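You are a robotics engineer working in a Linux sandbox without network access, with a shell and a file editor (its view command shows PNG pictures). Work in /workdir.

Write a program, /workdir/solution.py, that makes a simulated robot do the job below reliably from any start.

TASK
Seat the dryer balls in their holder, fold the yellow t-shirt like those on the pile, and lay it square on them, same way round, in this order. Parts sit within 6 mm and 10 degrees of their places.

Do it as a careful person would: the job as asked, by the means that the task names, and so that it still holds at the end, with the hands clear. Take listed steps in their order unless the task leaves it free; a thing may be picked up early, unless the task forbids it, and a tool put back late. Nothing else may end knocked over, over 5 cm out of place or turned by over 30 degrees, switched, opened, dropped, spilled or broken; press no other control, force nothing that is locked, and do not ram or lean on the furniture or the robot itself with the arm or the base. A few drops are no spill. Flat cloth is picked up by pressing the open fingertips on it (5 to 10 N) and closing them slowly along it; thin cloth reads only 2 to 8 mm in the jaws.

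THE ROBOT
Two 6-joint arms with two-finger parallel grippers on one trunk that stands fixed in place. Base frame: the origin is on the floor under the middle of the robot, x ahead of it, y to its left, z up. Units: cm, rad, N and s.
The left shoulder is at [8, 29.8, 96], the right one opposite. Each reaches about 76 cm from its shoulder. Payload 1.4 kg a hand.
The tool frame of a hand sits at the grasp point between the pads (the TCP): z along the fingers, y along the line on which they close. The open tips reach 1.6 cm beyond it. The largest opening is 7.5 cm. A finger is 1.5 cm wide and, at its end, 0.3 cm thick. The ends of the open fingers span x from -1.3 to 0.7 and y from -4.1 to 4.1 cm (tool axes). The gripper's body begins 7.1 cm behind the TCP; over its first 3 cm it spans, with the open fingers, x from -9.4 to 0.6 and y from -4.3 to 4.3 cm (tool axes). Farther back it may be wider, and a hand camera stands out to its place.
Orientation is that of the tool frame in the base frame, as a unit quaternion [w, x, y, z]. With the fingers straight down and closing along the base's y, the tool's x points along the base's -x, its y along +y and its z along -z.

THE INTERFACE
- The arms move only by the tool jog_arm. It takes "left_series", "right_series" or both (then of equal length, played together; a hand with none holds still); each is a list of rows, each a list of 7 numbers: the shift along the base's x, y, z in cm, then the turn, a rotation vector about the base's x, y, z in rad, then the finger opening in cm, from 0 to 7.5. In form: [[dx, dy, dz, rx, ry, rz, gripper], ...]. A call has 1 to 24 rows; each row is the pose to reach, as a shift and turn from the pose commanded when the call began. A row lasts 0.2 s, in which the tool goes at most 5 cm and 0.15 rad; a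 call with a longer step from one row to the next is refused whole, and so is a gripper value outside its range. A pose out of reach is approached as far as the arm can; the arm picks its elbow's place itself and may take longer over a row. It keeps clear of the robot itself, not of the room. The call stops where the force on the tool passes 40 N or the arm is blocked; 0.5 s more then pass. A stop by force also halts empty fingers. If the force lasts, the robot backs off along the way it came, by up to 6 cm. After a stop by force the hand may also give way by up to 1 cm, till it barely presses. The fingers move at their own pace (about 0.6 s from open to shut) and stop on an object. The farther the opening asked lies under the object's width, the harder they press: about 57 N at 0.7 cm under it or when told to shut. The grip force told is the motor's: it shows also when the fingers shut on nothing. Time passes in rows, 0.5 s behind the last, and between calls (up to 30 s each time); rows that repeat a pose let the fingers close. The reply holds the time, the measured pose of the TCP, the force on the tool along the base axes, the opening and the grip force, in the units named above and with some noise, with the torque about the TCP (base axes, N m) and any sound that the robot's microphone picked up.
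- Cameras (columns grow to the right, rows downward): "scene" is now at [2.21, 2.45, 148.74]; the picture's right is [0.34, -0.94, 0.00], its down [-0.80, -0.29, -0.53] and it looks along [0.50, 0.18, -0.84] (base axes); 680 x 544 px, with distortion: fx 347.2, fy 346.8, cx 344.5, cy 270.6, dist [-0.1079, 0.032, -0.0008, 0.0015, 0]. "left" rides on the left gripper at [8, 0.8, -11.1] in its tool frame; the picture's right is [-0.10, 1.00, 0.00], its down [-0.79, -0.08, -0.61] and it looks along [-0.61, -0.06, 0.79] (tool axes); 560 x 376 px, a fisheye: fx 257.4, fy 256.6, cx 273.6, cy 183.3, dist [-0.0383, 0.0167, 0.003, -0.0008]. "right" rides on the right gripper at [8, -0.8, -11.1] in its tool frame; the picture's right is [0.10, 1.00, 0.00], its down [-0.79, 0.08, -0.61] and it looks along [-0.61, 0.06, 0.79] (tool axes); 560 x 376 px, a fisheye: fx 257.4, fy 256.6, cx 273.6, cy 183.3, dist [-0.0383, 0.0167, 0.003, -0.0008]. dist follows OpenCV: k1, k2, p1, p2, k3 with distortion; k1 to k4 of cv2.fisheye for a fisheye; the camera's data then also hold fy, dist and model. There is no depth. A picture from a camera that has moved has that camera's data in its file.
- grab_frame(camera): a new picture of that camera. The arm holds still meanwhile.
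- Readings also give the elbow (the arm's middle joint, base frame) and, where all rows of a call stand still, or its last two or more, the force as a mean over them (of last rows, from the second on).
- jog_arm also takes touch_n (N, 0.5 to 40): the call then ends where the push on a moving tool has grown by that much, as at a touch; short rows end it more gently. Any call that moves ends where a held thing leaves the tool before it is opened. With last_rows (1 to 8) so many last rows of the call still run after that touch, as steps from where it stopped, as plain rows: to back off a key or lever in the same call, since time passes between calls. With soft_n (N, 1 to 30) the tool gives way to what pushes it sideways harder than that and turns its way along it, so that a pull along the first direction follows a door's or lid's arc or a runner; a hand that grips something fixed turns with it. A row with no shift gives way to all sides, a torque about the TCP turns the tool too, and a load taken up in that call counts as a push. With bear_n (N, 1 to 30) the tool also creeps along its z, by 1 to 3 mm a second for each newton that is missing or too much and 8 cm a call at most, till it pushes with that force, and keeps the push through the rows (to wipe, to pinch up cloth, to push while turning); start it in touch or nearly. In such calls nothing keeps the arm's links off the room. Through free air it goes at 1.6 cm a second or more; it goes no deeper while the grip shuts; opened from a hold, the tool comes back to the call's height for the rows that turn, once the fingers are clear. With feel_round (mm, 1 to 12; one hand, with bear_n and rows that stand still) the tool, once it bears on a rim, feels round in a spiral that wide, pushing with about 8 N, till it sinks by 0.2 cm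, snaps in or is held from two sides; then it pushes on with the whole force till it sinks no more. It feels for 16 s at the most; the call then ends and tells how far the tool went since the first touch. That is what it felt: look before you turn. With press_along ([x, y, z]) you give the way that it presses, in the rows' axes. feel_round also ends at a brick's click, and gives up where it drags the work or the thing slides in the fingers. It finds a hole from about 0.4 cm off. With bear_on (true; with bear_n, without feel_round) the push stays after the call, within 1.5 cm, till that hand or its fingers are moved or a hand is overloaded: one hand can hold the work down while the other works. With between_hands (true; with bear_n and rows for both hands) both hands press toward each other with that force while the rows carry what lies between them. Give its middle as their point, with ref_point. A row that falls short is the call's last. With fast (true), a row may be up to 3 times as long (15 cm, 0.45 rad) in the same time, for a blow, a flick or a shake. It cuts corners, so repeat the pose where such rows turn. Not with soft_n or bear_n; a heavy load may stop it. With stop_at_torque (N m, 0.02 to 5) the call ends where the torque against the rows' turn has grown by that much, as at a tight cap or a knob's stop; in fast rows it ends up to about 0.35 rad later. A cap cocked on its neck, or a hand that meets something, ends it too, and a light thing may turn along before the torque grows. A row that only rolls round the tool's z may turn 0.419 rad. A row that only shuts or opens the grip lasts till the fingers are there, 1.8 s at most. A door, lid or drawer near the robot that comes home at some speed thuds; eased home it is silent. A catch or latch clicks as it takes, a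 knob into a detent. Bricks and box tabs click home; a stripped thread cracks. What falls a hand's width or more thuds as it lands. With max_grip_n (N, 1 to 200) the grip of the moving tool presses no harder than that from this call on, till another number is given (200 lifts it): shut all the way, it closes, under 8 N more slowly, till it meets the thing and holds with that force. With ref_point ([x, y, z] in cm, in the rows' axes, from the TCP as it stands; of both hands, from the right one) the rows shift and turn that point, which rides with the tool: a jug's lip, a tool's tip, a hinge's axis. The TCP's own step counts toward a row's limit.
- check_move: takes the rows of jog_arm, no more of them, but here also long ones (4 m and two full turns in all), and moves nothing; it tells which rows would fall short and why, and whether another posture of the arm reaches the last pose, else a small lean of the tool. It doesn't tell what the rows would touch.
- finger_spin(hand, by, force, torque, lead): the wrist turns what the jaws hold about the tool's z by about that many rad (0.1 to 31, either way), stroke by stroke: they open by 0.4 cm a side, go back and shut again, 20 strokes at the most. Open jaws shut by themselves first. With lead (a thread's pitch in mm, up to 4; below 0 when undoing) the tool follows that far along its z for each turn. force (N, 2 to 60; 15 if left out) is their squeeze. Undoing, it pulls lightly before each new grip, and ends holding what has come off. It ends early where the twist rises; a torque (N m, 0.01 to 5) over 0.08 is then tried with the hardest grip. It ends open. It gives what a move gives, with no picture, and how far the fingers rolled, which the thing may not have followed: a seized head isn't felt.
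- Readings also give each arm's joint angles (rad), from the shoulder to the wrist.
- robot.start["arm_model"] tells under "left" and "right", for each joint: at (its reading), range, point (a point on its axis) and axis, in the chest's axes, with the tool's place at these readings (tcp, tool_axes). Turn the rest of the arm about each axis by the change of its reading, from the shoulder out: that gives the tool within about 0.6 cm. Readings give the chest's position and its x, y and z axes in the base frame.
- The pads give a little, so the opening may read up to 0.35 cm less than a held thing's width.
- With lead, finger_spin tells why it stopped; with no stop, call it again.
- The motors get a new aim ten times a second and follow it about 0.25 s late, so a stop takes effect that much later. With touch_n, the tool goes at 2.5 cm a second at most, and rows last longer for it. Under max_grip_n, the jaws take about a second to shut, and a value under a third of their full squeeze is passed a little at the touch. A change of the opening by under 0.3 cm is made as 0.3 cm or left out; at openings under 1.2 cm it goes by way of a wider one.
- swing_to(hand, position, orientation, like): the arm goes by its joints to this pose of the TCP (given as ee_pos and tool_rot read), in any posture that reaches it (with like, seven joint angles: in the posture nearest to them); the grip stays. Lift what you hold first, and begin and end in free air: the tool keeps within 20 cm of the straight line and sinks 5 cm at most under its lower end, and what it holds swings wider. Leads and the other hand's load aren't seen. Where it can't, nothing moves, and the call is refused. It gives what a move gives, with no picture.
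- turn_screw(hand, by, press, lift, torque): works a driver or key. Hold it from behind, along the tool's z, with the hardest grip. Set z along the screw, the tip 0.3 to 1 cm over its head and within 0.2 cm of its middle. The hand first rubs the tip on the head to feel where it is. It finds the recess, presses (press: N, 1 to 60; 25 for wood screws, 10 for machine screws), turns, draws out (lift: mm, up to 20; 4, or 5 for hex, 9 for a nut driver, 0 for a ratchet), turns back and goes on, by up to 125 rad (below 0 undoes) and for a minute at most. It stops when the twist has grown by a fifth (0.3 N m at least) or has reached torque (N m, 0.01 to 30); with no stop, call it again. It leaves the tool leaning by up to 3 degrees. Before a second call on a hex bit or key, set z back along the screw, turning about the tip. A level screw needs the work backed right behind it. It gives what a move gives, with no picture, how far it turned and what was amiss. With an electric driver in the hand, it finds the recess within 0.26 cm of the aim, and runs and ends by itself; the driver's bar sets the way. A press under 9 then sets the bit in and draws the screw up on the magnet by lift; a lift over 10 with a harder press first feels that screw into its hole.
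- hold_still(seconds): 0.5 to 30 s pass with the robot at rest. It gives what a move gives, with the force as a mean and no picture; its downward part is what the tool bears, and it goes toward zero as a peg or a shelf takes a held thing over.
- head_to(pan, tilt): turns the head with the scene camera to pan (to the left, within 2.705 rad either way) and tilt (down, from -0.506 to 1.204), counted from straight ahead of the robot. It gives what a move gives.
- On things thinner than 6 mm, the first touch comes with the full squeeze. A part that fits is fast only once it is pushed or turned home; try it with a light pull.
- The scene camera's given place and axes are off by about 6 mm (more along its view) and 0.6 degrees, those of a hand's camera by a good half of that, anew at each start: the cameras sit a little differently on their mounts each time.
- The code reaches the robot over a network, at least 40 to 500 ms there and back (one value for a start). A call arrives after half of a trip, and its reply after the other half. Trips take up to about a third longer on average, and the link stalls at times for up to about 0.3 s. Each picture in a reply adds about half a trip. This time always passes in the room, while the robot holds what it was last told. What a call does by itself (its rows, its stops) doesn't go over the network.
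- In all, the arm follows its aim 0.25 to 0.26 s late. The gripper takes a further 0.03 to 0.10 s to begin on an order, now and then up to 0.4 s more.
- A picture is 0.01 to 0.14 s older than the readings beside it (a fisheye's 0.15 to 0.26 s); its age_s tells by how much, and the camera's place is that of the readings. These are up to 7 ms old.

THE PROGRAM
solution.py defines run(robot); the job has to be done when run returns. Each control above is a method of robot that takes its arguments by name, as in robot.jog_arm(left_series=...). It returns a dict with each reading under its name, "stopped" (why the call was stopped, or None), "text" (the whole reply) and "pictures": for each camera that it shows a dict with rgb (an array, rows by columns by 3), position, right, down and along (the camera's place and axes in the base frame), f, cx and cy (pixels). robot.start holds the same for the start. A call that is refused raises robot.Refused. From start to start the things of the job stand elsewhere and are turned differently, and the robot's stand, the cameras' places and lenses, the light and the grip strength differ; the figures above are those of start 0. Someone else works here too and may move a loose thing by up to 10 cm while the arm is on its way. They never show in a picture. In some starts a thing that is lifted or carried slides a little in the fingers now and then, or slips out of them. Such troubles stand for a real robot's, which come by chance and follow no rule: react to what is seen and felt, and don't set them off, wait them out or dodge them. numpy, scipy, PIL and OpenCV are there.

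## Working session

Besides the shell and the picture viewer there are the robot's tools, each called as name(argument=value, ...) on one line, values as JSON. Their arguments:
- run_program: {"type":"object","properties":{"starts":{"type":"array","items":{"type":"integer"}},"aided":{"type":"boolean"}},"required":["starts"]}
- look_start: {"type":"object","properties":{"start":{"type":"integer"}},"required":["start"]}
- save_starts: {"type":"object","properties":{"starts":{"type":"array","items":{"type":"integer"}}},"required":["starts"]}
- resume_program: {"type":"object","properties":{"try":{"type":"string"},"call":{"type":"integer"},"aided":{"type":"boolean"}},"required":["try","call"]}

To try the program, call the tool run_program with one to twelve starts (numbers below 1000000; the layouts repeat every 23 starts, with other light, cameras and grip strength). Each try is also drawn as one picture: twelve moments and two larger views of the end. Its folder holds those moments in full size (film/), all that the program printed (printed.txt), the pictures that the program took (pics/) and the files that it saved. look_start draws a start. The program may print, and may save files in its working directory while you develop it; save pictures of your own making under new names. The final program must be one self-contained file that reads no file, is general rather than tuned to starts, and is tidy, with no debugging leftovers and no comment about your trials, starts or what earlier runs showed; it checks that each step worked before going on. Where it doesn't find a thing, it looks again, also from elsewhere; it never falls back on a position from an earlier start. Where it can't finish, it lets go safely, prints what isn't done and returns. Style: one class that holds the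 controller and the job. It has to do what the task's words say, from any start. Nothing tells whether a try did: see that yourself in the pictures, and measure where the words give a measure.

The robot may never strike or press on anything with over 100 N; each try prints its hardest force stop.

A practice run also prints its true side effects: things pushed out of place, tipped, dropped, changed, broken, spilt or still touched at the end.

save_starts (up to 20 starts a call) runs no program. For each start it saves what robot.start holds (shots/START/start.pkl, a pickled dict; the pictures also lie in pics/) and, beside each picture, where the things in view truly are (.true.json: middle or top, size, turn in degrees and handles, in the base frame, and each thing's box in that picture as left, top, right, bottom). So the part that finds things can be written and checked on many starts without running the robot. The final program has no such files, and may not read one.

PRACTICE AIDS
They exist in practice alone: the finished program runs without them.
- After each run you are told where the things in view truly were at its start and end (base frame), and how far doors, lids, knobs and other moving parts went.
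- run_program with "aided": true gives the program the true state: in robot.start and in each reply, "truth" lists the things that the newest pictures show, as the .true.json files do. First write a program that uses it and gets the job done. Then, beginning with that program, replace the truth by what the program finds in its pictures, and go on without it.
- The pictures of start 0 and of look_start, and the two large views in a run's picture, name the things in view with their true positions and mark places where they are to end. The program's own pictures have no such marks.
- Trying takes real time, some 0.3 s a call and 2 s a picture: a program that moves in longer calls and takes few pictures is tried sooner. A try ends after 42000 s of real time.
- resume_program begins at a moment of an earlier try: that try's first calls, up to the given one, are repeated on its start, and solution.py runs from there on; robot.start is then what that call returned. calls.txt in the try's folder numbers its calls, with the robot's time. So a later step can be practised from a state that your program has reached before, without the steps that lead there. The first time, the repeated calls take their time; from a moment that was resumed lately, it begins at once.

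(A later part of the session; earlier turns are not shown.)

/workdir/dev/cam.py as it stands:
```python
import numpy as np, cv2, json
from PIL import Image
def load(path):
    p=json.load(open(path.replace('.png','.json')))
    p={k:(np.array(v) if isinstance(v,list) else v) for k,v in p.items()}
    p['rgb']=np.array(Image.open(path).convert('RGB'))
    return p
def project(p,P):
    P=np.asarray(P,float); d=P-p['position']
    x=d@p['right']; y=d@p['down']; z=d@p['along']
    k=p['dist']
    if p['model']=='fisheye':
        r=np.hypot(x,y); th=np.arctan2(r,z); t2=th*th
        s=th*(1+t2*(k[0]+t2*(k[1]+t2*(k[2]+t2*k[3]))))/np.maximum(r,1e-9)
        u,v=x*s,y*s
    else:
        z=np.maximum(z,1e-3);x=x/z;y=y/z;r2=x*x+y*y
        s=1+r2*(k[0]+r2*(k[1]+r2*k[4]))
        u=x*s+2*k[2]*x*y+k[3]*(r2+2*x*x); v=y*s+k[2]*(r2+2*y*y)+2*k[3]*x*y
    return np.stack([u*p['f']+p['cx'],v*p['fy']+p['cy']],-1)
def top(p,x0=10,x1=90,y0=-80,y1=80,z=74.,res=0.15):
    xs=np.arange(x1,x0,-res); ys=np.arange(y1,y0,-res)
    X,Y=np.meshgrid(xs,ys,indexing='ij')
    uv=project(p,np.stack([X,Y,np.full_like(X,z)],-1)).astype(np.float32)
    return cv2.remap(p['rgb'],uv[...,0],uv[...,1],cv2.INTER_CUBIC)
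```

```bash
cd /workdir; for f in lib e11 e12 e13 e14 e15 e16 mock tv data sheet big layouts; do echo "#### $f"; cat dev/$f.py; done
```

```text
#### lib
def wrap(a): return (a+180)%360-180
class Job(Core):
    def axes(s,yaw,width=None,side=0):
        s.o,s.u,w,s.L=s.frame(yaw,width,side); s.v=perp(s.u); s.yaw=ang(s.u); s.C=np.c_[(s.view.C-s.o)@s.u,(s.view.C-s.o)@s.v]
        print('  edges',[(a,*np.round([s.C[abs(s.C[:,0]-a)<.5,1].min(),s.C[abs(s.C[:,0]-a)<.5,1].max()],1).tolist()) for a in(2,10,18,26,32) if a<s.L-1]); return w
    def W(s,a,b,z=74): return at(s.o+s.u*a+s.v*b,z)
    def sleeve(s,h,slope=0):
        sg=-SIDE[h]; C=s.C*[1,sg]; up=C[(C[:,0]>16)&(C[:,1]>14.5)]
        k=up[:,1]-slope*up[:,0]; q=up[k>k.max()-0.9].mean(0); q=s.inward(s.W(q[0],sg*q[1])[:2],0.9); q=V((q-s.o)@s.u,(q-s.o)@s.v*sg); print('  sleeve',h,q); return q
    def flap(s,h,pts,roll=35,**kw):
        sg=-SIDE[h]; n=len(pts)
        return s.carry({h:[s.W(a,sg*b,74+z) for a,b,z in pts]},{h:wrap(s.yaw+180)},speed=3.2,span=30,away={h:V(0,-1.5*SIDE[h])},spin=[Rot.from_rotvec(V(1,0,0)*SIDE[h]*np.radians(roll*max(0,k-1)/(n-2))) for k in range(n)],**kw)
    def arc(s,a,e,a1,e1,z1=1.9):
        m=(e+e1)/2; r=(e-e1)/2
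        return [(a,e,0)]+[(a+(a1-a)*t/180,m+r*np.cos(np.radians(t)),0.8+r*0.95*np.sin(np.radians(t))) for t in (35,80,130)]+[(a1,e1,z1)]
    def packet(s,yaw):
        C=s.view.C; a=min(yaw+np.arange(-40,41.),key=lambda a:np.ptp(C@dirn(a))*np.ptp(C@dirn(a+90))); u=dirn(a); A=C@u; B=C@perp(u)
        c=u*(A.min()+A.max())/2+perp(u)*(B.min()+B.max())/2; print('  packet',c,a,round(np.ptp(B),1),round(np.ptp(A),1)); return c,u,np.ptp(B),np.ptp(A)
def trail(p0,th0,p1,th1,ell):
    g=np.arange(-40,41,2.); K=(p0+p1)/2+np.stack(np.meshgrid(g,g),-1).reshape(-1,2); t=np.linspace(0,1,41)[:,None,None]
    P=(1-t)**3*p0+3*t*(1-t)**2*(p0+K)/2+3*t*t*(1-t)*K+t**3*p1; th=np.full(len(K),np.radians(th0)); TH=[th]; side=0; length=0
    for d in np.diff(P,axis=0):
        a=np.arctan2(d[:,1],d[:,0])-th; ds=np.linalg.norm(d,axis=1); th=th+ds*np.sin(a)/ell; TH.append(th); side=np.maximum(side,1-np.cos(a)); length=length+ds
    k=(abs(wrap(np.degrees(th)-th1))+25*side+0.2*length).argmin()
    print('  trail',K[k],wrap(np.degrees(th[k])-th1),np.degrees(np.arccos(1-side[k])),length[k])
    return [(P[i,k],np.degrees(TH[i][k])) for i in range(0,41,4)]
#### e11
def wrap(a): return (a+180)%360-180
def trail(p0,th0,p1,th1,ell):
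    """a bent path from p0 to p1 at whose end a dragged thing that began with heading th0 has heading th1"""
    g=np.arange(-40,41,2.); K=(p0+p1)/2+np.stack(np.meshgrid(g,g),-1).reshape(-1,2); t=np.linspace(0,1,41)[:,None,None]
    P=(1-t)**3*p0+3*t*(1-t)**2*(p0+K)/2+3*t*t*(1-t)*K+t**3*p1; th=np.full(len(K),np.radians(th0)); TH=[th]; side=0; length=0
    for d in np.diff(P,axis=0):
        a=np.arctan2(d[:,1],d[:,0])-th; ds=np.linalg.norm(d,axis=1); th=th+ds*np.sin(a)/ell; TH.append(th); side=np.maximum(side,1-np.cos(a)); length=length+ds
    k=(abs(wrap(np.degrees(th)-th1))+25*side+0.2*length).argmin()
    print('  trail',K[k],wrap(np.degrees(th[k])-th1),np.degrees(np.arccos(1-side[k])),length[k])
    return [(P[i,k],np.degrees(TH[i][k])) for i in range(0,41,4)]
def run(robot):
    b=Core(robot); b.park(); robot.head_to(pan=0.0,tilt=0.95); b.balls(); b.look('balls')
    var=START//23%6
    YC=-3; EDGE=26
    def slide(h,p,q,turn,z,force,grasp=False):
        y0=(azimuth(h,p)+azimuth(h,q))/2-turn/2; p=at(p+b.shift[h],z); q=at(q+b.shift[h],z)
        t=max((keep(h,k,orient(y))*orient(y).inv()).magnitude() for k,y in((p,y0),(q,y0+turn))); O=lambda k,y: orient(y,np.degrees(t),azimuth(h,k))
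        R=O(p,y0); b.move({h:[b.via(h,p+UP*9,R),(p+UP*9,keep(h,p+UP*9,R),7.5),(p,R,7.5,2.5)]})
        if grasp: b.move({h:[(p,R,g) for g in(5,3,0,0,0)]},free=False); dz=2
        else:
            b.now=robot.jog_arm(**{h+'_series':[[0,0,0,0,0,0,7.5]]*5},bear_n=force); dz=b.tip(h)[2]-z-0.2
            b.aim[h]=(b.tip(h)-b.bias[h],b.aim[h][1])
        print('  pressed',b.tip(h),b.now[h+'_contact_force'],b.now[h+'_opening'],np.degrees(t))
        b.move({h:[(p+(q-p)*k+UP*dz,O(p+(q-p)*k,y0+turn*k),None) for k in(.25,.5,.75,1)]+([(q,None,None)]+[(q,None,7.5)]*3 if grasp else [])+[(q+UP*9,keep(h,q+UP*9,O(q,y0+turn)),None)]}); b.park(h)
    T=var>=3
    def again(f,tag):
        for k in range(2):
            ok=f(); b.look(tag)
            if ok: break
    if T: c=b.view.P.mean(0); slide('right',c,V(44,YC),180,77.5,5); b.look('turned')
    def s1():
        oc,n=b.own(); c=b.view.P.mean(0); C=b.view.C
        nk=n+unit(c-n)*2; a=ang(n-c)-129; sl=b.inward(C[(C@dirn(a)).argmax()],1.2); print('  tips',nk,sl); k=np.linalg.norm(nk-sl)/2-9.5
        if T: return b.lay(sl,nk,YC+3,[(58,112),(65,106),(50,86),(31,75.5)],slack=k,yaws=(30,120),w=4,speed=4.7)
        return b.lay(nk,sl,YC-3,[(32,112),(27,106),(41,86),(59,75.5)],slack=k,yaws=(-60,30),w=4,speed=4.7)
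    again(s1,'s1')
    def s2():
        oc,n=b.own(); o=[b.inward(p,1.0) for p in sorted(oc[2:],key=lambda p:-p[1])]
        return b.lay(*o,YC,[(53,107),(60,102),(47,85),(31,75.3)] if T else [(33,107),(27,102),(39,85),(55,75.3)],slack=np.linalg.norm(o[0]-o[1])/2-19.5,yaws=(-45,45),speed=4.5)
    again(s2,'sleeves')
    def s3():
        o,u,W,L=b.frame(180*T); C=b.view.C; C=C[(C-o)@u<9]
        pts=sorted([b.inward(C[(C@(-u+sg*perp(u))).argmax()],1.1) for sg in (1,-1)],key=lambda p:-p[1])
        return b.lay(*pts,YC,[(36,114),(25,113),(35,104),(52,85),(64,75.3)] if T else [(56,114),(70.5,113),(59,104),(41,85),(28,75.3)],slack=-0.3,yaws=(-75,75),speed=4.5,away={h:V(1.5*(2*T-1),0) for h in HANDS})
    again(s3,'hem')
    F=8.6; yaw=180*T; o=u=v=L=None; S={h:SIDE[h]*(1-2*T) for h in HANDS}
    def axes(width=None,side=0):
        nonlocal o,u,v,yaw,L
        o,u,w,L=b.frame(yaw,width,side); v=perp(u); yaw=ang(u); return w
    W=lambda a,bb,z=74: at(o+u*a+v*bb,z)
    def sleeve(h,slope):
        C=np.c_[(b.view.C-o)@u,(b.view.C-o)@v*S[h]]; up=C[(C[:,0]>16)&(C[:,1]>14.5)]
        if len(up)<3: up=C[(C[:,0]>22)&(C[:,0]<30)]
        k=up[:,1]-slope*up[:,0]; q=up[k>k.max()-0.9].mean(0); q=b.inward(W(q[0],S[h]*q[1])[:2],0.9); q=V((q-o)@u,(q-o)@v*S[h]); print('  sleeve',h,q); return q
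    Wd=axes(); q={h:sleeve(h,0) for h in HANDS}
    if q['left'][1]+q['right'][1]<38 and var!=2:
        b.carry({h:[W(q[h][0],S[h]*q[h][1]),W(q[h][0],S[h]*q[h][1],79),W(27.5,S[h]*min(q[h][1]+4,20.5),79),W(27.5,S[h]*min(q[h][1]+4,20.5),75.3)] for h in HANDS},{h:0 for h in HANDS},speed=3,span=30,away={h:V(0,1.5*SIDE[h]) for h in HANDS}); b.look('stretch'); Wd=axes()
    def side(h):
        sg=S[h]; a,e=sleeve(h,[0.6,1.3,1.3,0.6,1.3,0][var]); e1=2*F-e+[4,4,3,3.5,3.5,3.5][var]; a1=a+[2,1.5,2.5,3,1.5,4][var]; m=(e+e1)/2; r=(e-e1)/2
        route=[W(a,sg*e)]+[W(a+(a1-a)*t/180,sg*(m+r*np.cos(np.radians(t))),74.8+r*0.95*np.sin(np.radians(t))) for t in (35,80,130)]+[W(a1,sg*e1,75.9)]
        return b.carry({h:route},{h:wrap(yaw+180*T)},speed=3.2,span=30,away={h:V(0,-1.5*SIDE[h])},spin=[Rot.from_rotvec(V(1,0,0)*SIDE[h]*np.radians(35*k)) for k in(0,0,.3,.7,1)])
    again(lambda:side('left'),'sleeveleft'); axes(Wd,-S['left']); again(lambda:side('right'),'sleeveright')
    def over(a0,a1):
        f=(a0+a1)/2; r=f-a0
        return [(a0,74)]+[(f-r*np.cos(t),74.5+abs(r)*.8*np.sin(t)) for t in np.radians([30,60,90,120,150])]+[(a1,76.8)]
    def half():
        Wd=axes(); C=np.c_[(b.view.C-o)@u,(b.view.C-o)@v]; routes={}; print('  widths',[np.ptp(C[abs(C[:,0]-a)<.5,1]).round(1) for a in(2,10,18,26,32)])
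        top=C[C[:,0]>L-5]; mid=(top[:,1].min()+top[:,1].max())/2
        for h in HANDS:
            if T:
                e=S[h]*6.7; t=top[abs(top[:,1]-mid-e)<1.0,0].max()-1.0; routes[h]=[W(a,e+mid*(1-k/6),z) for k,(a,z) in enumerate(over(t,L-t+0.5))]
            else:
                e=S[h]*min(Wd/2-1.8,7.5); t=C[abs(C[:,1]-e)<1.0,0].min()+0.9; routes[h]=[W(a,e+mid*k/6,z) for k,(a,z) in enumerate(over(t,L-5.5))]
        return b.carry(routes,{'left':-80,'right':80},span=30,lean=25,speed=3.5,refine=False,w=4,away={h:V(2,0) for h in HANDS})
    again(half,'half')
    def packet(yaw):
        C=b.view.C; a=min(yaw+np.arange(-40,41.),key=lambda a:np.ptp(C@dirn(a))*np.ptp(C@dirn(a+90))); u=dirn(a); A=C@u; B=C@perp(u)
        c=u*(A.min()+A.max())/2+perp(u)*(B.min()+B.max())/2; print('  packet',c,a,round(np.ptp(B),1),round(np.ptp(A),1)); return c,u,np.ptp(B),np.ptp(A)
    c,u,Wd,L=packet(0); v=perp(u); yaw=ang(u); h='right'
    PC=V(47.6,-49.7); ph=-25; d=dirn(ph); dv=perp(d)
    if var<4:
        t=[35,10,35,35][var]; w=5; E=c-u*L/2+b.shift[h]; R=orient(yaw+90,t,yaw); sn,cs=np.sin(np.radians(t)),np.cos(np.radians(t))
        if ik(h,at(E+u*2,74),R)[0]<0.05: R=keep(h,at(E+u*2,74),R)
        p=at(E+u*(w/2*cs-1.2),74+w/2*sn); K=lambda p,R:(p,keep(h,p,R),None)
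        b.move({h:[b.via(h,p+UP*9,R),(p+UP*9,keep(h,p+UP*9,R),w),(p+UP*3,R,w,3)]}); b.grab(h); q=at(E+u*1.8,73.9)
        b.move({h:[(p+UP*.3,R,w,1.2),(p-UP*.2,R,w)]+[(p+(q-p)*k-UP*.2,R,g) for k,g in((.3,w),(.55,3.8),(.8,2.6),(1,1.4),(1,0),(1,0),(1,0))]},free=False)
        print('  closed',b.tip(h),q,b.now[h+'_contact_force'],b.now[h+'_opening'])
        H=L-1.0; top=78.2; y1=ph+(90 if T else -90); m=V(40,-28)
        b.move({h:[K(at(q[:2]+u*2,81),R),K(at(q[:2]+u*7,74+H-3),orient(yaw+90,15,yaw)),K(at(q[:2]+u*8,top+H+4),orient(yaw+90)),K(at(m,top+H+4),orient((yaw+90+y1)/2))]},speed=3.5); b.grab('scene'); b.grab('left')
        P=lambda s_,z:at(PC+b.shift[h]+d*(10-s_),top+z)
        b.move({h:[K(P(2,H+4),orient(y1)),K(P(-3,H+2),orient(y1))]},speed=3.5); b.grab('scene')
        e=P(10+L/2-1.8,1.3); Re=orient(y1,40,ph)
        b.move({h:[K(P(-3,H-.5),orient(y1)),K(P(2,H-1.5),orient(y1,10,ph)),K(P(8,H-5.5),orient(y1,20,ph)),K(P(13.5,6.5),orient(y1,35,ph)),K(e,Re)]+[(e+UP*.3*k,None,3.5) for k in(1,2,3)]+[(e+UP*2-at(d,0)*3,None,None),(e+UP*8-at(d,0)*5,None,None)]},speed=2.5); b.park(h)
    else:
        p0=b.inward(c-u*L/2-v*Wd/2,1.1); r=V((p0-c)@u,(p0-c)@v); p1=PC+d*r[0]+dv*r[1]; th0=ang(p0-c); g=unit(PC-p1); H=2*np.linalg.norm(r)+1
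        if var==4:
            route=[at(p0,74),at(p0+(c-p0)*.4,74+H*.6),at(c,78+H+2),at(p1+g*(H+2),78+H+2),at(p1+g*(H+1),78+H-1),at(p1+g*(H-5),78+H-3),at(p1+g*10,78+12.5),at(p1+g*4,78+6),at(p1,79.5)]
            b.carry({h:route},{h:wrap(th0+90)},spin=[0,0,0]+[ph-yaw]*6,span=30,speed=3,w=4,snap=[3],refine=False)
        else:
            Tr=trail(p0,th0,p1+g*12,th0+ph-yaw,10)[::2]; route=[at(p,z) for (p,_),z in zip(Tr,[74,84,90,94,94,93])]+[at(p1+g*5,85),at(p1,79.5)]
            b.carry({h:route},{h:wrap(th0+90)},spin=[t-th0 for _,t in Tr]+[ph-yaw]*2,span=30,speed=2.5,w=4,snap=[5],refine=False)
    b.look('end'); robot.head_to(pan=-0.7,tilt=0.95); b.look('end')
#### e12
def run(robot):
    b=Job(robot); b.shift={'left':V(0.6,-0.3),'right':V(1.4,0.7)}; b.look('flat'); Wd=b.axes(180)
    a,e=b.sleeve('left'); k=19.7-e
    b.flap('left',[(a,e,0),(a,e-2.7,5),(a,10,10.5),(a,1+k,11),(a,-1+k,7),(a,1+k,3.5),(a,2.2+k,1.9)]); b.look('l'); b.axes(b.yaw,Wd,1)
    C=b.C; e=np.median(C[(abs(C[:,0]-7)<1)&(C[:,1]>5),1])-0.7
    b.flap('right',b.arc(7,e,7,17.6-e+1.5,1.5),roll=20); b.look('r1'); b.axes(b.yaw)
    a,e=b.sleeve('right'); off=(b.C[abs(b.C[:,0]-30)<3,1].min()+8.6); print('off',off)
    b.flap('right',b.arc(a,e,a,2*(8.6+off)-e+3.7)); b.look('r2'); b.axes(b.yaw)
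#### e13
RUN=int(os.getcwd().split('/')[-1][:3]) if 'start' in os.getcwd() else int(os.environ.get('RUN',18))
def run(robot):
    b=Job(robot); b.shift={'left':V(0.6,-0.3),'right':V(1.4,0.7)}; b.look('flat'); Wd=b.axes(180)
    def corner(h):
        sg=-SIDE[h]; C=b.C*[1,sg]; C=C[C[:,0]<12]; q=C[(C[:,1]-0.6*C[:,0]).argmax()]; q=b.inward(b.W(q[0],sg*q[1])[:2],0.9); q=V((q-b.o)@b.u,(q-b.o)@b.v*sg); print('  corner',q); return q
    def flip(h,yaw):
        a,e=corner(h); sg=-SIDE[h]; pts=[(a,e,0),(a,e-1,2.8),(2.2,9,4.2),(1.8,5.5,3.4),(1.5,3.8,1.5)]
        b.carry({h:[b.W(a,sg*e,74+z) for a,e,z in pts]},{h:yaw*sg},w=3,speed=2.5,span=15,away={h:V(0,-2*SIDE[h])},spin=[Rot.from_rotvec(V(1,0,0)*SIDE[h]*np.radians(40*k)) for k in (0,0,.3,.7,1)])
    def sleeve(h):
        a,e=b.sleeve(h); b.flap(h,b.arc(a,e,a,2*8.8-e+3.7))
    def both(h):
        o='right' if h=='left' else 'left'; sg=-SIDE[h]; a,e=b.sleeve(h); S=b.arc(a,e,a,2*8.8-e+3.5); a,e=corner(h); K=[(a,e,0),(a,e-1,2.8),(a,9,4.2),(a,6,3.4),(a,4.3,1.5)]
        b.carry({k:[b.W(a,sg*e,74+z) for a,e,z in P] for k,P in((h,K),(o,S))},{h:30*sg,o:-40*sg},w=3,speed=3.2,span=30,away={k:V(0,-1.5*SIDE[h]) for k in HANDS},snap=[2],spin=[Rot.from_rotvec(V(1,0,0)*SIDE[h]*np.radians(20*k)) for k in (0,0,.3,.7,1)])
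    def left(): 
        b.axes(b.yaw,Wd,1)
    if RUN==18:
        sleeve('left'); b.look('l1'); left(); flip('left',45); b.look('l2'); left()
        flip('right',45); b.look('r1'); sleeve('right'); b.look('r2'); b.axes(b.yaw)
    else:
        both('left'); b.look('l'); left(); both('right'); b.look('r'); b.axes(b.yaw)
#### e14
def run(robot):
    b=Job(robot); b.shift={'left':V(0.6,-0.3),'right':V(1.4,0.7)}; b.look('strip'); b.axes(180); C=b.C; L=b.L
    top=C[C[:,0]>L-5]; mid=(top[:,1].min()+top[:,1].max())/2; low=C[(C[:,0]>6)&(C[:,0]<14)]; m0=(low[:,1].min()+low[:,1].max())/2
    D=max(0,b.o[0]-57); routes={}
    for h in HANDS:
        e=-SIDE[h]*6.7; t=top[abs(top[:,1]-mid-e)<1.0,0].max()-1.0; a1=D+L-t-1.0; f=(t+D+a1)/2; r=t+D-f; print(h,t,f,r)
        routes[h]=[b.W(t,e+mid),b.W(t+1,e+mid,78),b.W(t+D-2.2,e+mid,82)]+[b.W(f+r*np.cos(k),e+m0,74.8+r*.85*np.sin(k)) for k in np.radians([60,90,120,150])]+[b.W(a1,e+m0,76.6)]
    def watch(k):
        b.look('pulled'); P=b.view.P-b.o; A=P@b.u; B=P@b.v; hem=np.percentile(A[abs(B-m0)<4],0.5); print('  hem',hem,D); return at(b.u*np.clip(hem-D,-4,4),0)
    b.carry(routes,{'left':-80,'right':80},span=30,lean=25,speed=3.5,refine=False,w=3.5,away={h:V(2,0) for h in HANDS},snap=[2],watch=watch); b.look('half'); b.packet(0)
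#### e15
RUN=int(os.getcwd().split('/')[-1][:3]) if 'start' in os.getcwd() else int(os.environ.get('RUN',21))
def run(robot):
    b=Job(robot); b.shift={'left':V(0.6,-0.3),'right':V(1.4,0.7)}; b.look('half'); c,u,Wd,L=b.packet(0); v=perp(u); yaw=ang(u); h='right'
    robot.head_to(pan=-0.6,tilt=0.95)
    PC=V(47.6,-49.7); ph=-25; d=dirn(ph); dv=perp(d)
    p0=b.inward(c-u*L/2-v*Wd/2,1.1); r=V((p0-c)@u,(p0-c)@v); p1=PC+d*r[0]+dv*r[1]; th0=ang(p0-c); g=unit(PC-p1)
    H=[91,95][(RUN-21)%2]
    T=trail(p0,th0,p1+g*8,th0+ph-yaw,13)
    route=[at(p,z) for (p,_),z in zip(T,[74,82,86,89,H,H,H,H,H,H-1.5,H-5])]+[at(p1+g*3.5,83.5),at(p1,79.7)]
    def watch(k):
        b.look('drag'); print('   ',[(t['name'][7:11],t['centre'],t['yaw']) for t in b.things if 'folded' in t['name']]); return V(0,0,0)
    b.carry({h:route},{h:wrap(th0+90)},spin=[t-th0 for _,t in T]+[ph-yaw]*2,span=30,speed=2.5,w=4,snap=[4,6,8,10],refine=False,watch=watch)
    watch(0)
#### e16
def run(robot):
    b=Job(robot); b.shift={'left':V(0.6,-0.3),'right':V(1.4,0.7)}; h='right'
    def show(): b.look('x'); print('   ',[(t['name'][7:11],t['centre'],t['yaw']) for t in b.things if 'folded' in t['name']])
    def slide(p,q,turn,z,force,y0):
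        p=at(p+b.shift[h],z); q=at(q+b.shift[h],z)
        R=keep(h,p,orient(y0)); b.move({h:[b.via(h,p+UP*9,R),(p+UP*9,keep(h,p+UP*9,R),7.5),(p,R,7.5,2.5)]})
        dz=-3.3; b.move({h:[(p+UP*dz,None,None,1.0)]},free=False)
        print('  pressed',b.tip(h),b.now[h+'_contact_force'],b.now[h+'_opening'])
        Q=Rot.from_euler('z',turn,degrees=True)*R
        b.move({h:[(q+UP*dz,Q,None,1.0)]},free=False); print('  slid',b.tip(h),b.now[h+'_contact_force'])
        b.move({h:[(q+UP*9,keep(h,q+UP*9,Q),None)]}); b.park(h)
    show(); slide(V(48.9,-47.3),V(47.6,-49.7),4,81,2,-25); show()
#### mock
"""kinematic stand-in to catch errors before a slow run"""
import pickle,json,numpy as np,sys,os,glob,builtins
sys.path.insert(0,'/workdir/dev')
from cam import load
from scipy.spatial.transform import Rotation as Rot
class Refused(Exception): pass
def turned(path,c,c1,a):
    p=load('/workdir/runs/'+path+'_scene.png'); R=Rot.from_euler('z',a,degrees=True)
    p['position']=R.apply(p['position']-[*c,0])+[*c1,0]
    for k in('right','down','along'): p[k]=R.apply(p[k])
    return p
class Mock:
    Refused=Refused
    def __init__(s,st,g):
        s.start=pickle.load(open(f'/workdir/shots/{st%23}/start.pkl','rb')); s.n=dict(s.start); s.g=g; s.st=st
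        th={}
        for c in ['scene','left','right']:
            for t in json.load(open(f'/workdir/shots/{st%23}/pics/000_{c}.true.json'))['things']: th[(t['name'],tuple(t['centre']))]=t
        s.truth=list(th.values()); s.k=0
    def check_move(s,**kw): return {'text':'every row is in reach'}
    def jog_arm(s,**kw):
        n=dict(s.n)
        for h in('left','right'):
            rows=kw.get(h+'_series')
            if not rows: continue
            assert len(rows)<=24
            p=np.array(n[h+'_ee_pos']);q=n[h+'_tool_rot'];R=Rot.from_quat([*q[1:],q[0]]); pr=np.zeros(7); f=3 if kw.get('fast') else 1
            bad=[]
            for r in np.array(rows):
                assert np.linalg.norm(r[:3]-pr[:3])<=5*f and (Rot.from_rotvec(r[3:6])*Rot.from_rotvec(pr[3:6]).inv()).magnitude()<=.15*f and 0<=r[6]<=7.5,(r,pr)
                pr=r; Q=Rot.from_rotvec(r[3:6])*R; m=s.g['ik'](h,p+r[:3]+Q.apply(s.g['TIP']),Q)
                if m[0]<0.02: bad.append((np.round(p+r[:3]),round(m[0],2)))
            if bad: print('UNREACH',s.g.get('TAG'),h,len(bad),min(bad,key=lambda b:b[1]))
            q=(Rot.from_rotvec(pr[3:6])*R).as_quat(); n[h+'_ee_pos']=list(p+pr[:3]); n[h+'_tool_rot']=[q[3],*q[:3]]; n[h+'_opening']=max(pr[6],.3); N=len(rows)
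        n['t']=round(n['t']+N*.2+.7,1); n['stopped']=None; s.n=n; return n
    def head_to(s,**kw): return s.n
    def hold_still(s,**kw): return s.n
    def grab_frame(s,camera):
        P=dict(s.start['pictures']); T=s.truth; tag=s.g.get('TAG'); far=s.st//23%6>=3; y={}
        A='014_start85/pics/0'; B='015_start85/pics/'
        if tag in('','balls'): P['scene']=turned(A+'32',(0,0),(0,0),0)
        elif tag=='turned': P['scene']=turned(A+'32',(43,-7),(44,-3),170); y=dict(neck=[40,-14,74])
        elif tag=='s1': P['scene']=turned(A+'42',(45,-5),(45,-3),180*far); y=dict(own_corners=[[0,0,0]]*2+([[36,15,74],[45,-14,74]] if far else [[54,-22,74],[45,9,74]]))
        elif tag=='sleeves': P['scene']=turned(A+'54',(43,-5),(43,-3),180*far)
        elif tag=='hem': P['scene']=turned(A+'66',(46,-3),(46,-3),180*far)
        elif tag=='half': P['scene']=turned('014_start39/pics/101',(35,-3.7),(57,-3),180)
        else: P['scene']=turned(B+{'sleeveleft':'082','sleeveright':'098'}.get(tag,'074'),(48,-3),(46,-3),180*(not far))
        if tag=='sleeveleft' and not far: P['scene']=turned(B+'074',(48,-3),(46,-3),180)
        return {'pictures':P,'truth':[dict(t,**y) if 'yellow' in t['name'] else t for t in T]}
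if __name__=='__main__':
    for st in map(int,sys.argv[1:]):
        g={}; exec(open('/workdir/solution.py').read(),g); g['START']=st
        g['print']=builtins.print if os.environ.get('V') else lambda *a: None
        g['Core'].balls=lambda s: None
        print('==',st); m=Mock(st,g); g['run'](m); print(m.n['t'])
#### tv
import sys,time; sys.path.insert(0,'/workdir/dev')
from data import data,load,glob
exec(open('/workdir/src/a_head.py').read()+'class J:\n'+open('/workdir/src/c_see.py').read())
D=data(); j=J()
for k in range(23):
    d=D[k]; t=time.time(); j.scene=develop(d['pics'][0]); j.edge=j.find_table(); H=j.find_holder(); P=j.find_pile(); B=j.find_balls(); j.shirt=j.find_shirt(75); s,c=j.heap_ends(); m=j.shirt.points.mean(0)
    print(k,round(j.edge,1),'H',H and (H.centre-d['H']['centre'][:2],round((H.yaw-d['H']['yaw'])%180-90,1),round(H.score,2)),'P',P and (P.centre-(d['R']['centre'][:2] if d['R'] else 0),round(P.yaw-(d['R']['yaw']+90 if d['R'] else 0),1),round(P.score,2)),'B',*[min((b-t for t in d['B']),key=norm)[:2] for b in B],j.ball_scores[-3:],round(j.ball_rest,2),'heap',round(heading(c-m)),round(wrap(heading(c-m)-heading(s-m))),c-d['Y']['neck'][:2],round(time.time()-t,1))
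#### data
import sys; sys.path.insert(0,'/workdir/dev')
from layouts import *
def data():
    S=surveys(); out={}
    for k in range(23):
        d,ps,T=S[k]
        for c in ['scene','left','right']: T=T+json.load(open(f'/workdir/shots/{k}/pics/000_{c}.true.json'))['things']
        T=list({(t['name'],tuple(np.round(t['centre'],0))):t for t in T}.values())
        g=lambda n: ([t for t in T if n in t['name']]+[None])[0]
        out[k]=dict(pics=ps,H=g('holder'),R=g('red'),Y=g('yellow'),B=[t['centre'] for t in T if t['name']=='dryer ball'])
    return out
#### sheet
"""sheet.py xc yc D cols run[:first] ... : all scene pictures of these runs"""
import sys,glob,os,subprocess
args=[]
for a in sys.argv[5:]:
    r,*f=a.split(':'); r=os.path.basename(glob.glob(f'/workdir/runs/{r}*')[0]) if '_' not in r else r
    ns=[int(os.path.basename(p)[:3]) for p in sorted(glob.glob(f'/workdir/runs/{r}/pics/*_scene.png'))]
    if f: ns=eval('ns['+f[0].replace('..',':')+']')
    if ns: args.append(r+':'+','.join(map(str,ns)))
subprocess.run(['python3','/workdir/dev/big.py']+sys.argv[1:5]+args)
#### big
"""big.py xc yc D cols run:idx ... : rectified scene pictures"""
import sys,os
sys.path.insert(0,'/workdir/dev')
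from cam import *
xc,yc,D=map(float,sys.argv[1:4]); cols=int(sys.argv[4]); S=int(os.environ.get('S',360)); Z=float(os.environ.get('Z',74.5)); ims=[]
for a in sys.argv[5:]:
    r,ns=a.split(':')
    for n in ns.split(','):
        im=top(load(f'/workdir/runs/{r}/pics/{int(n):03d}_scene.png'),x0=xc-D/2,x1=xc+D/2,y0=yc-D/2,y1=yc+D/2,res=D/S,z=Z)[:S,:S].copy()
        for g in range(-100,101,10):
            k=int((xc+D/2-g)*S/D); cv2.line(im,(0,k),(5,k),(255,0,0)); cv2.putText(im,str(g),(6,k+3),0,0.3,(255,0,0))
            k=int((yc+D/2-g)*S/D); cv2.line(im,(k,S-5),(k,S),(255,0,0)); cv2.putText(im,str(g),(k-6,S-7),0,0.3,(255,0,0))
        cv2.putText(im,r.replace('start','')+' '+n,(35,12),0,0.4,(255,0,0),1); ims.append(im)
while len(ims)%cols: ims.append(ims[0]*0)
Image.fromarray(np.vstack([np.hstack(ims[i:i+cols]) for i in range(0,len(ims),cols)])).save('/tmp/a.png')
#### layouts
import sys,glob,json; sys.path.insert(0,'/workdir/dev')
from cam import *
def surveys():
    out={}
    for d in sorted(glob.glob('/workdir/runs/00[469]_start*')):
        s=int(d.split('start')[1])
        try: T=json.load(open(d+'/truth.json'))
        except: continue
        if T and isinstance(T[0],list): T=list({(t['name'],tuple(t['centre'])):t for l in T for t in l}.values())
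        out[s%23]=(d,[load(f) for f in sorted(glob.glob(d+'/pics/*_scene.png'))[1:]],T)
    return out
if __name__=='__main__':
    S=surveys(); tiles=[]
    for k in range(23):
        d,ps,T=S[k]
        ims=[top(p,x0=10,x1=95,y0=-95,y1=75,res=.34) for p in ps]
        im=ims[0].copy(); im[:,:130]=ims[1][:,:130]; im[:,310:]=ims[2][:,310:]
        px=lambda x,y:(int((75-y)/.34),int((95-x)/.34))
        for s in (1,-1):
            for r in (48,65): cv2.circle(im,px(6,30*s),int(r/.34),(0,255,0) if r==48 else (0,0,255),1)
        cv2.putText(im,str(k),(5,20),0,0.7,(255,0,0),2); tiles.append(im[:250,:500])
    tiles.append(tiles[0]*0)
    Image.fromarray(np.vstack([np.hstack(tiles[i:i+4]) for i in range(0,24,4)])).save('/tmp/a.png')
```

```bash
cd /workdir; python3 dev/layouts.py; cp /tmp/a.png /tmp/layouts.png; ls runs; S=300 python3 dev/sheet.py 48 -3 70 6 016_start85:-12.. 016_start108:-12..; cat runs/016_start85/log.txt | cut -c1-200 | head -120
```

```text
002_start1
004_start7
005_start7
006_start0
006_start1
006_start10
006_start11
006_start12
006_start2
006_start3
006_start4
006_start5
006_start6
006_start8
006_start9
007_start103
007_start11
007_start126
007_start34
007_start57
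007_start80
008_start103
008_start11
008_start126
008_start34
008_start57
008_start80
009_start30
009_start36
009_start37
009_start38
009_start39
009_start40
009_start41
009_start42
009_start43
009_start44
009_start45
010_start57
011_start57
012_start11
013_start103
013_start11
013_start126
013_start34
013_start57
013_start80
014_start108
014_start131
014_start16
014_start39
014_start62
014_start85
015_start108
015_start131
015_start16
015_start39
015_start62
015_start85
016_start108
016_start131
016_start16
016_start39
016_start62
016_start85
017_start85
018_start85
019_start85
020_start85
021_start85
022_start85
023_start85
024_start85
LOOK  2.8 9 area 280 {'centre': [42.9, -7.6, 76.4], 'top_z': 81.0, 'own_corners': [[41.5, -5.2, 74.2], [37.8, -0.2, 74.3], [40.0, 0.4, 74.4], [47.9, -12.8, 74.1]], 'lies_open': 0.26, 'neck': [45.1, 4.
LOOK  2.8 11 area 279 {'centre': [42.9, -7.6, 76.4], 'top_z': 81.0, 'own_corners': [[41.5, -5.2, 74.2], [37.8, -0.2, 74.3], [40.0, 0.4, 74.4], [47.9, -12.8, 74.1]], 'lies_open': 0.26, 'neck': [45.1, 4
LOOK  17.5 44 area 280 {'centre': [42.9, -7.6, 76.4], 'top_z': 81.0, 'own_corners': [[41.5, -5.2, 74.2], [37.8, -0.2, 74.3], [40.0, 0.4, 74.4], [47.9, -12.8, 74.1]], 'lies_open': 0.26, 'neck': [45.1, 
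LOOK  31.1 77 area 280 {'centre': [42.9, -7.6, 76.4], 'top_z': 81.0, 'own_corners': [[41.5, -5.2, 74.2], [37.8, -0.2, 74.3], [40.0, 0.4, 74.4], [47.9, -12.8, 74.1]], 'lies_open': 0.26, 'neck': [45.1, 
LOOK  44.6 126 area 280 {'centre': [42.9, -7.6, 76.4], 'top_z': 81.0, 'own_corners': [[41.5, -5.2, 74.2], [37.8, -0.2, 74.3], [40.0, 0.4, 74.4], [47.9, -12.8, 74.1]], 'lies_open': 0.26, 'neck': [45.1,
LOOK  58.4 161 area 280 {'centre': [42.9, -7.6, 76.4], 'top_z': 81.0, 'own_corners': [[41.5, -5.2, 74.2], [37.8, -0.2, 74.3], [40.0, 0.4, 74.4], [47.9, -12.8, 74.1]], 'lies_open': 0.26, 'neck': [45.1,
LOOK balls 58.4 163 area 279 {'centre': [42.9, -7.6, 76.4], 'top_z': 81.0, 'own_corners': [[41.5, -5.2, 74.2], [37.8, -0.2, 74.3], [40.0, 0.4, 74.4], [47.9, -12.8, 74.1]], 'lies_open': 0.26, 'neck': [
  pressed [42.9 -7.3 76.5] [-0.9, -0.6, 1.2] 7.48 0.0
LOOK turned 75.7 382 area 295 {'centre': [45.0, -5.1, 75.9], 'top_z': 80.1, 'own_corners': [[44.6, -8.2, 74.1], [45.9, -14.5, 74.5], [43.8, -13.8, 74.4], [45.0, 2.4, 74.1]], 'lies_open': 0.26, 'neck':
  tips [ 38.6 -12.8] [42.4  7. ]
  style [(30, 0), (120, 20)] gap 16.8
  offset left [1.6 0.3] n 108 cost 0.2
  offset right [-0.4  1.8] n 143 cost 0.52
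  closed left 84.8 [44.2  6.5 74.1] want [44.   7.3] [-0.6, -0.5, 3.2] 0.4
  closed right 84.8 [ 39.8 -12.1  74.9] want [ 38.6 -12.8] [-1.3, -0.5, 9.3] 0.56
LOOK s1 97.9 657 area 785 {'centre': [43.4, -1.9, 74.9], 'top_z': 78.2, 'own_corners': [[51.9, 18.5, 75.1], [55.7, -2.1, 74.2], [47.0, -18.9, 74.3], [34.4, 10.2, 74.1]], 'lies_open': 0.69, 'neck': [31
  style [(-45, 0), (45, 0)] gap 24.4
  offset left [-0.1 -0.5] n 153 cost 0.38
  offset right [1.5 0.8] n 115 cost 0.21
  closed left 105.1 [33.8  8.9 74.3] want [33.9  9.1] [-0.6, 0.3, 6.6] 0.4
  closed right 105.1 [ 48.3 -16.7  74.1] want [ 48.5 -16.8] [0.3, 0.8, 3.3] 0.28
LOOK sleeves 115.8 876 area 735 {'centre': [38.9, 0.7, 74.7], 'top_z': 76.7, 'own_corners': [[49.9, 19.5, 74.3], [58.1, -7.4, 75.2], [32.0, -23.5, 75.0], [30.6, 16.0, 75.3]], 'lies_open': 0.66, 'neck'
  frame [53.5  5.8] -164 W 28.0 L 28.9 fill 1.0
  style [(-75, 0), (75, 28)] gap 22.6
  offset left [0.2 0.2] n 143 cost 0.17
  offset right [0.5 2.7] n 114 cost 0.61
  closed left 123.7 [48.9 17.7 74.4] want [48.6 17.8] [0.1, -0.8, 5.6] 0.22
  closed right 123.7 [57.8 -5.5 75.4] want [57.2 -6. ] [-2.6, -0.3, 3.7] 0.28
LOOK hem 136.7 1069 area 1055 {'centre': [46.4, -2.6, 74.5], 'top_z': 77.3, 'own_corners': [[65.0, 11.7, 74.2], [65.3, -15.9, 74.3], [39.9, -20.2, 74.1], [40.6, 13.1, 74.9]], 'lies_open': 0.92, 'neck'
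  frame [64.7 -2.8] 180 W 27.9 L 37.1 fill 1.0
  sleeve left [24.5 16.8]
  sleeve right [27.5 16.6]
  style [(0, 0), (0, 0)] gap 33.0
  offset left [ 1.4 -0.2] n 137 cost 0.26
  offset right [1.4 0.6] n 131 cost 0.18
  closed left 143.1 [41.5 13.4 74.3] want [41.6 13.8] [2.2, -1.3, 4.8] 0.6
  closed right 143.1 [ 38.6 -18.5  74.4] want [ 38.5 -18.8] [0.3, 0.1, 5.3] 0.32
LOOK stretch 149.3 1200 area 942 {'centre': [44.1, -1.6, 74.6], 'top_z': 77.0, 'own_corners': [[61.2, 13.4, 74.2], [61.7, -14.7, 74.8], [39.9, -22.3, 75.0], [38.3, 16.3, 75.0]], 'lies_open': 0.83, 'ne
  frame [60.9 -1.4] 180 W 27.9 L 32.9 fill 1.0
  sleeve left [22.3 18.2]
  style [(0, 0)] gap 99
  offset left [ 1.1 -0.2] n 101 cost 0.16
  closed left 155.3 [39.8 16.  74.3] want [39.6 16.6] [0.7, -0.4, 3.1] 0.28
LOOK sleeveleft 162.8 1331 area 775 {'centre': [43.7, -3.4, 74.8], 'top_z': 77.9, 'own_corners': [[56.6, 10.7, 74.3], [61.7, -14.5, 74.9], [39.8, -22.3, 75.0], [35.6, -0.1, 75.5]], 'lies_open': 0.68, 
  frame [60.7 -1.4] 180 W 27.9 L 33.3 fill 1.01
  sleeve right [21.7 19.6]
  style [(0, 0)] gap 99
  offset right [1.4 0.7] n 104 cost 0.21
  closed right 169.0 [ 40.4 -20.1  74.3] want [ 40.4 -20.3] [-0.8, -1.1, 5.4] 0.22
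LOOK sleeveright 176.9 1463 area 664 {'centre': [43.6, -2.2, 75.0], 'top_z': 77.9, 'own_corners': [[56.6, 10.7, 74.3], [61.9, -14.4, 74.9], [37.8, -2.8, 75.9], [35.6, -0.4, 75.4]], 'lies_open': 0.59, 
  frame [60.8 -2.8] -178 W 23.7 L 33.4 fill 0.92
  widths [np.float64(24.4), np.float64(20.6), np.float64(18.0), np.float64(19.4), np.float64(16.0)]
  style [(-80, 28), (80, 28)] gap 16.7
  closed left 184.5 [31.6  2.9 74.7] want [30.2  4.2] [-0.3, 0.9, 7.1] 0.4
  closed right 184.5 [32.9 -6.6 75.7] want [30.2 -8.4] [-1.1, -4.2, 17.1] 0.58
LOOK half 195.2 1667 area 377 {'centre': [53.5, -2.2, 75.3], 'top_z': 78.7, 'own_corners': [[56.1, 10.7, 74.6], [61.9, -14.5, 74.8], [55.0, -3.0, 75.1], [54.3, 0.4, 75.2]], 'lies_open': 0.34, 'neck': 
  packet [53.  -2.8] 0.0 25.2 17.6
  closed [48.1 -1.7 75.2] [47.3 -2.2 73.9] [-1.7, 0.0, 3.6] 0.56
LOOK end 224.9 2060 area 353 {'centre': [51.1, -48.8, 79.3], 'top_z': 82.8, 'own_corners': [[55.4, -49.8, 78.2], [56.8, -56.4, 78.3], [51.4, -50.1, 80.6], [59.5, -42.5, 74.9]], 'lies_open': 0.27, 'nec
LOOK end 224.9 2065 area 347 {'centre': [51.1, -48.8, 79.3], 'top_z': 82.8, 'own_corners': [[55.4, -49.8, 78.2], [56.8, -56.4, 78.3], [51.4, -50.1, 80.6], [59.5, -42.5, 74.9]], 'lies_open': 0.27, 'nec
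```

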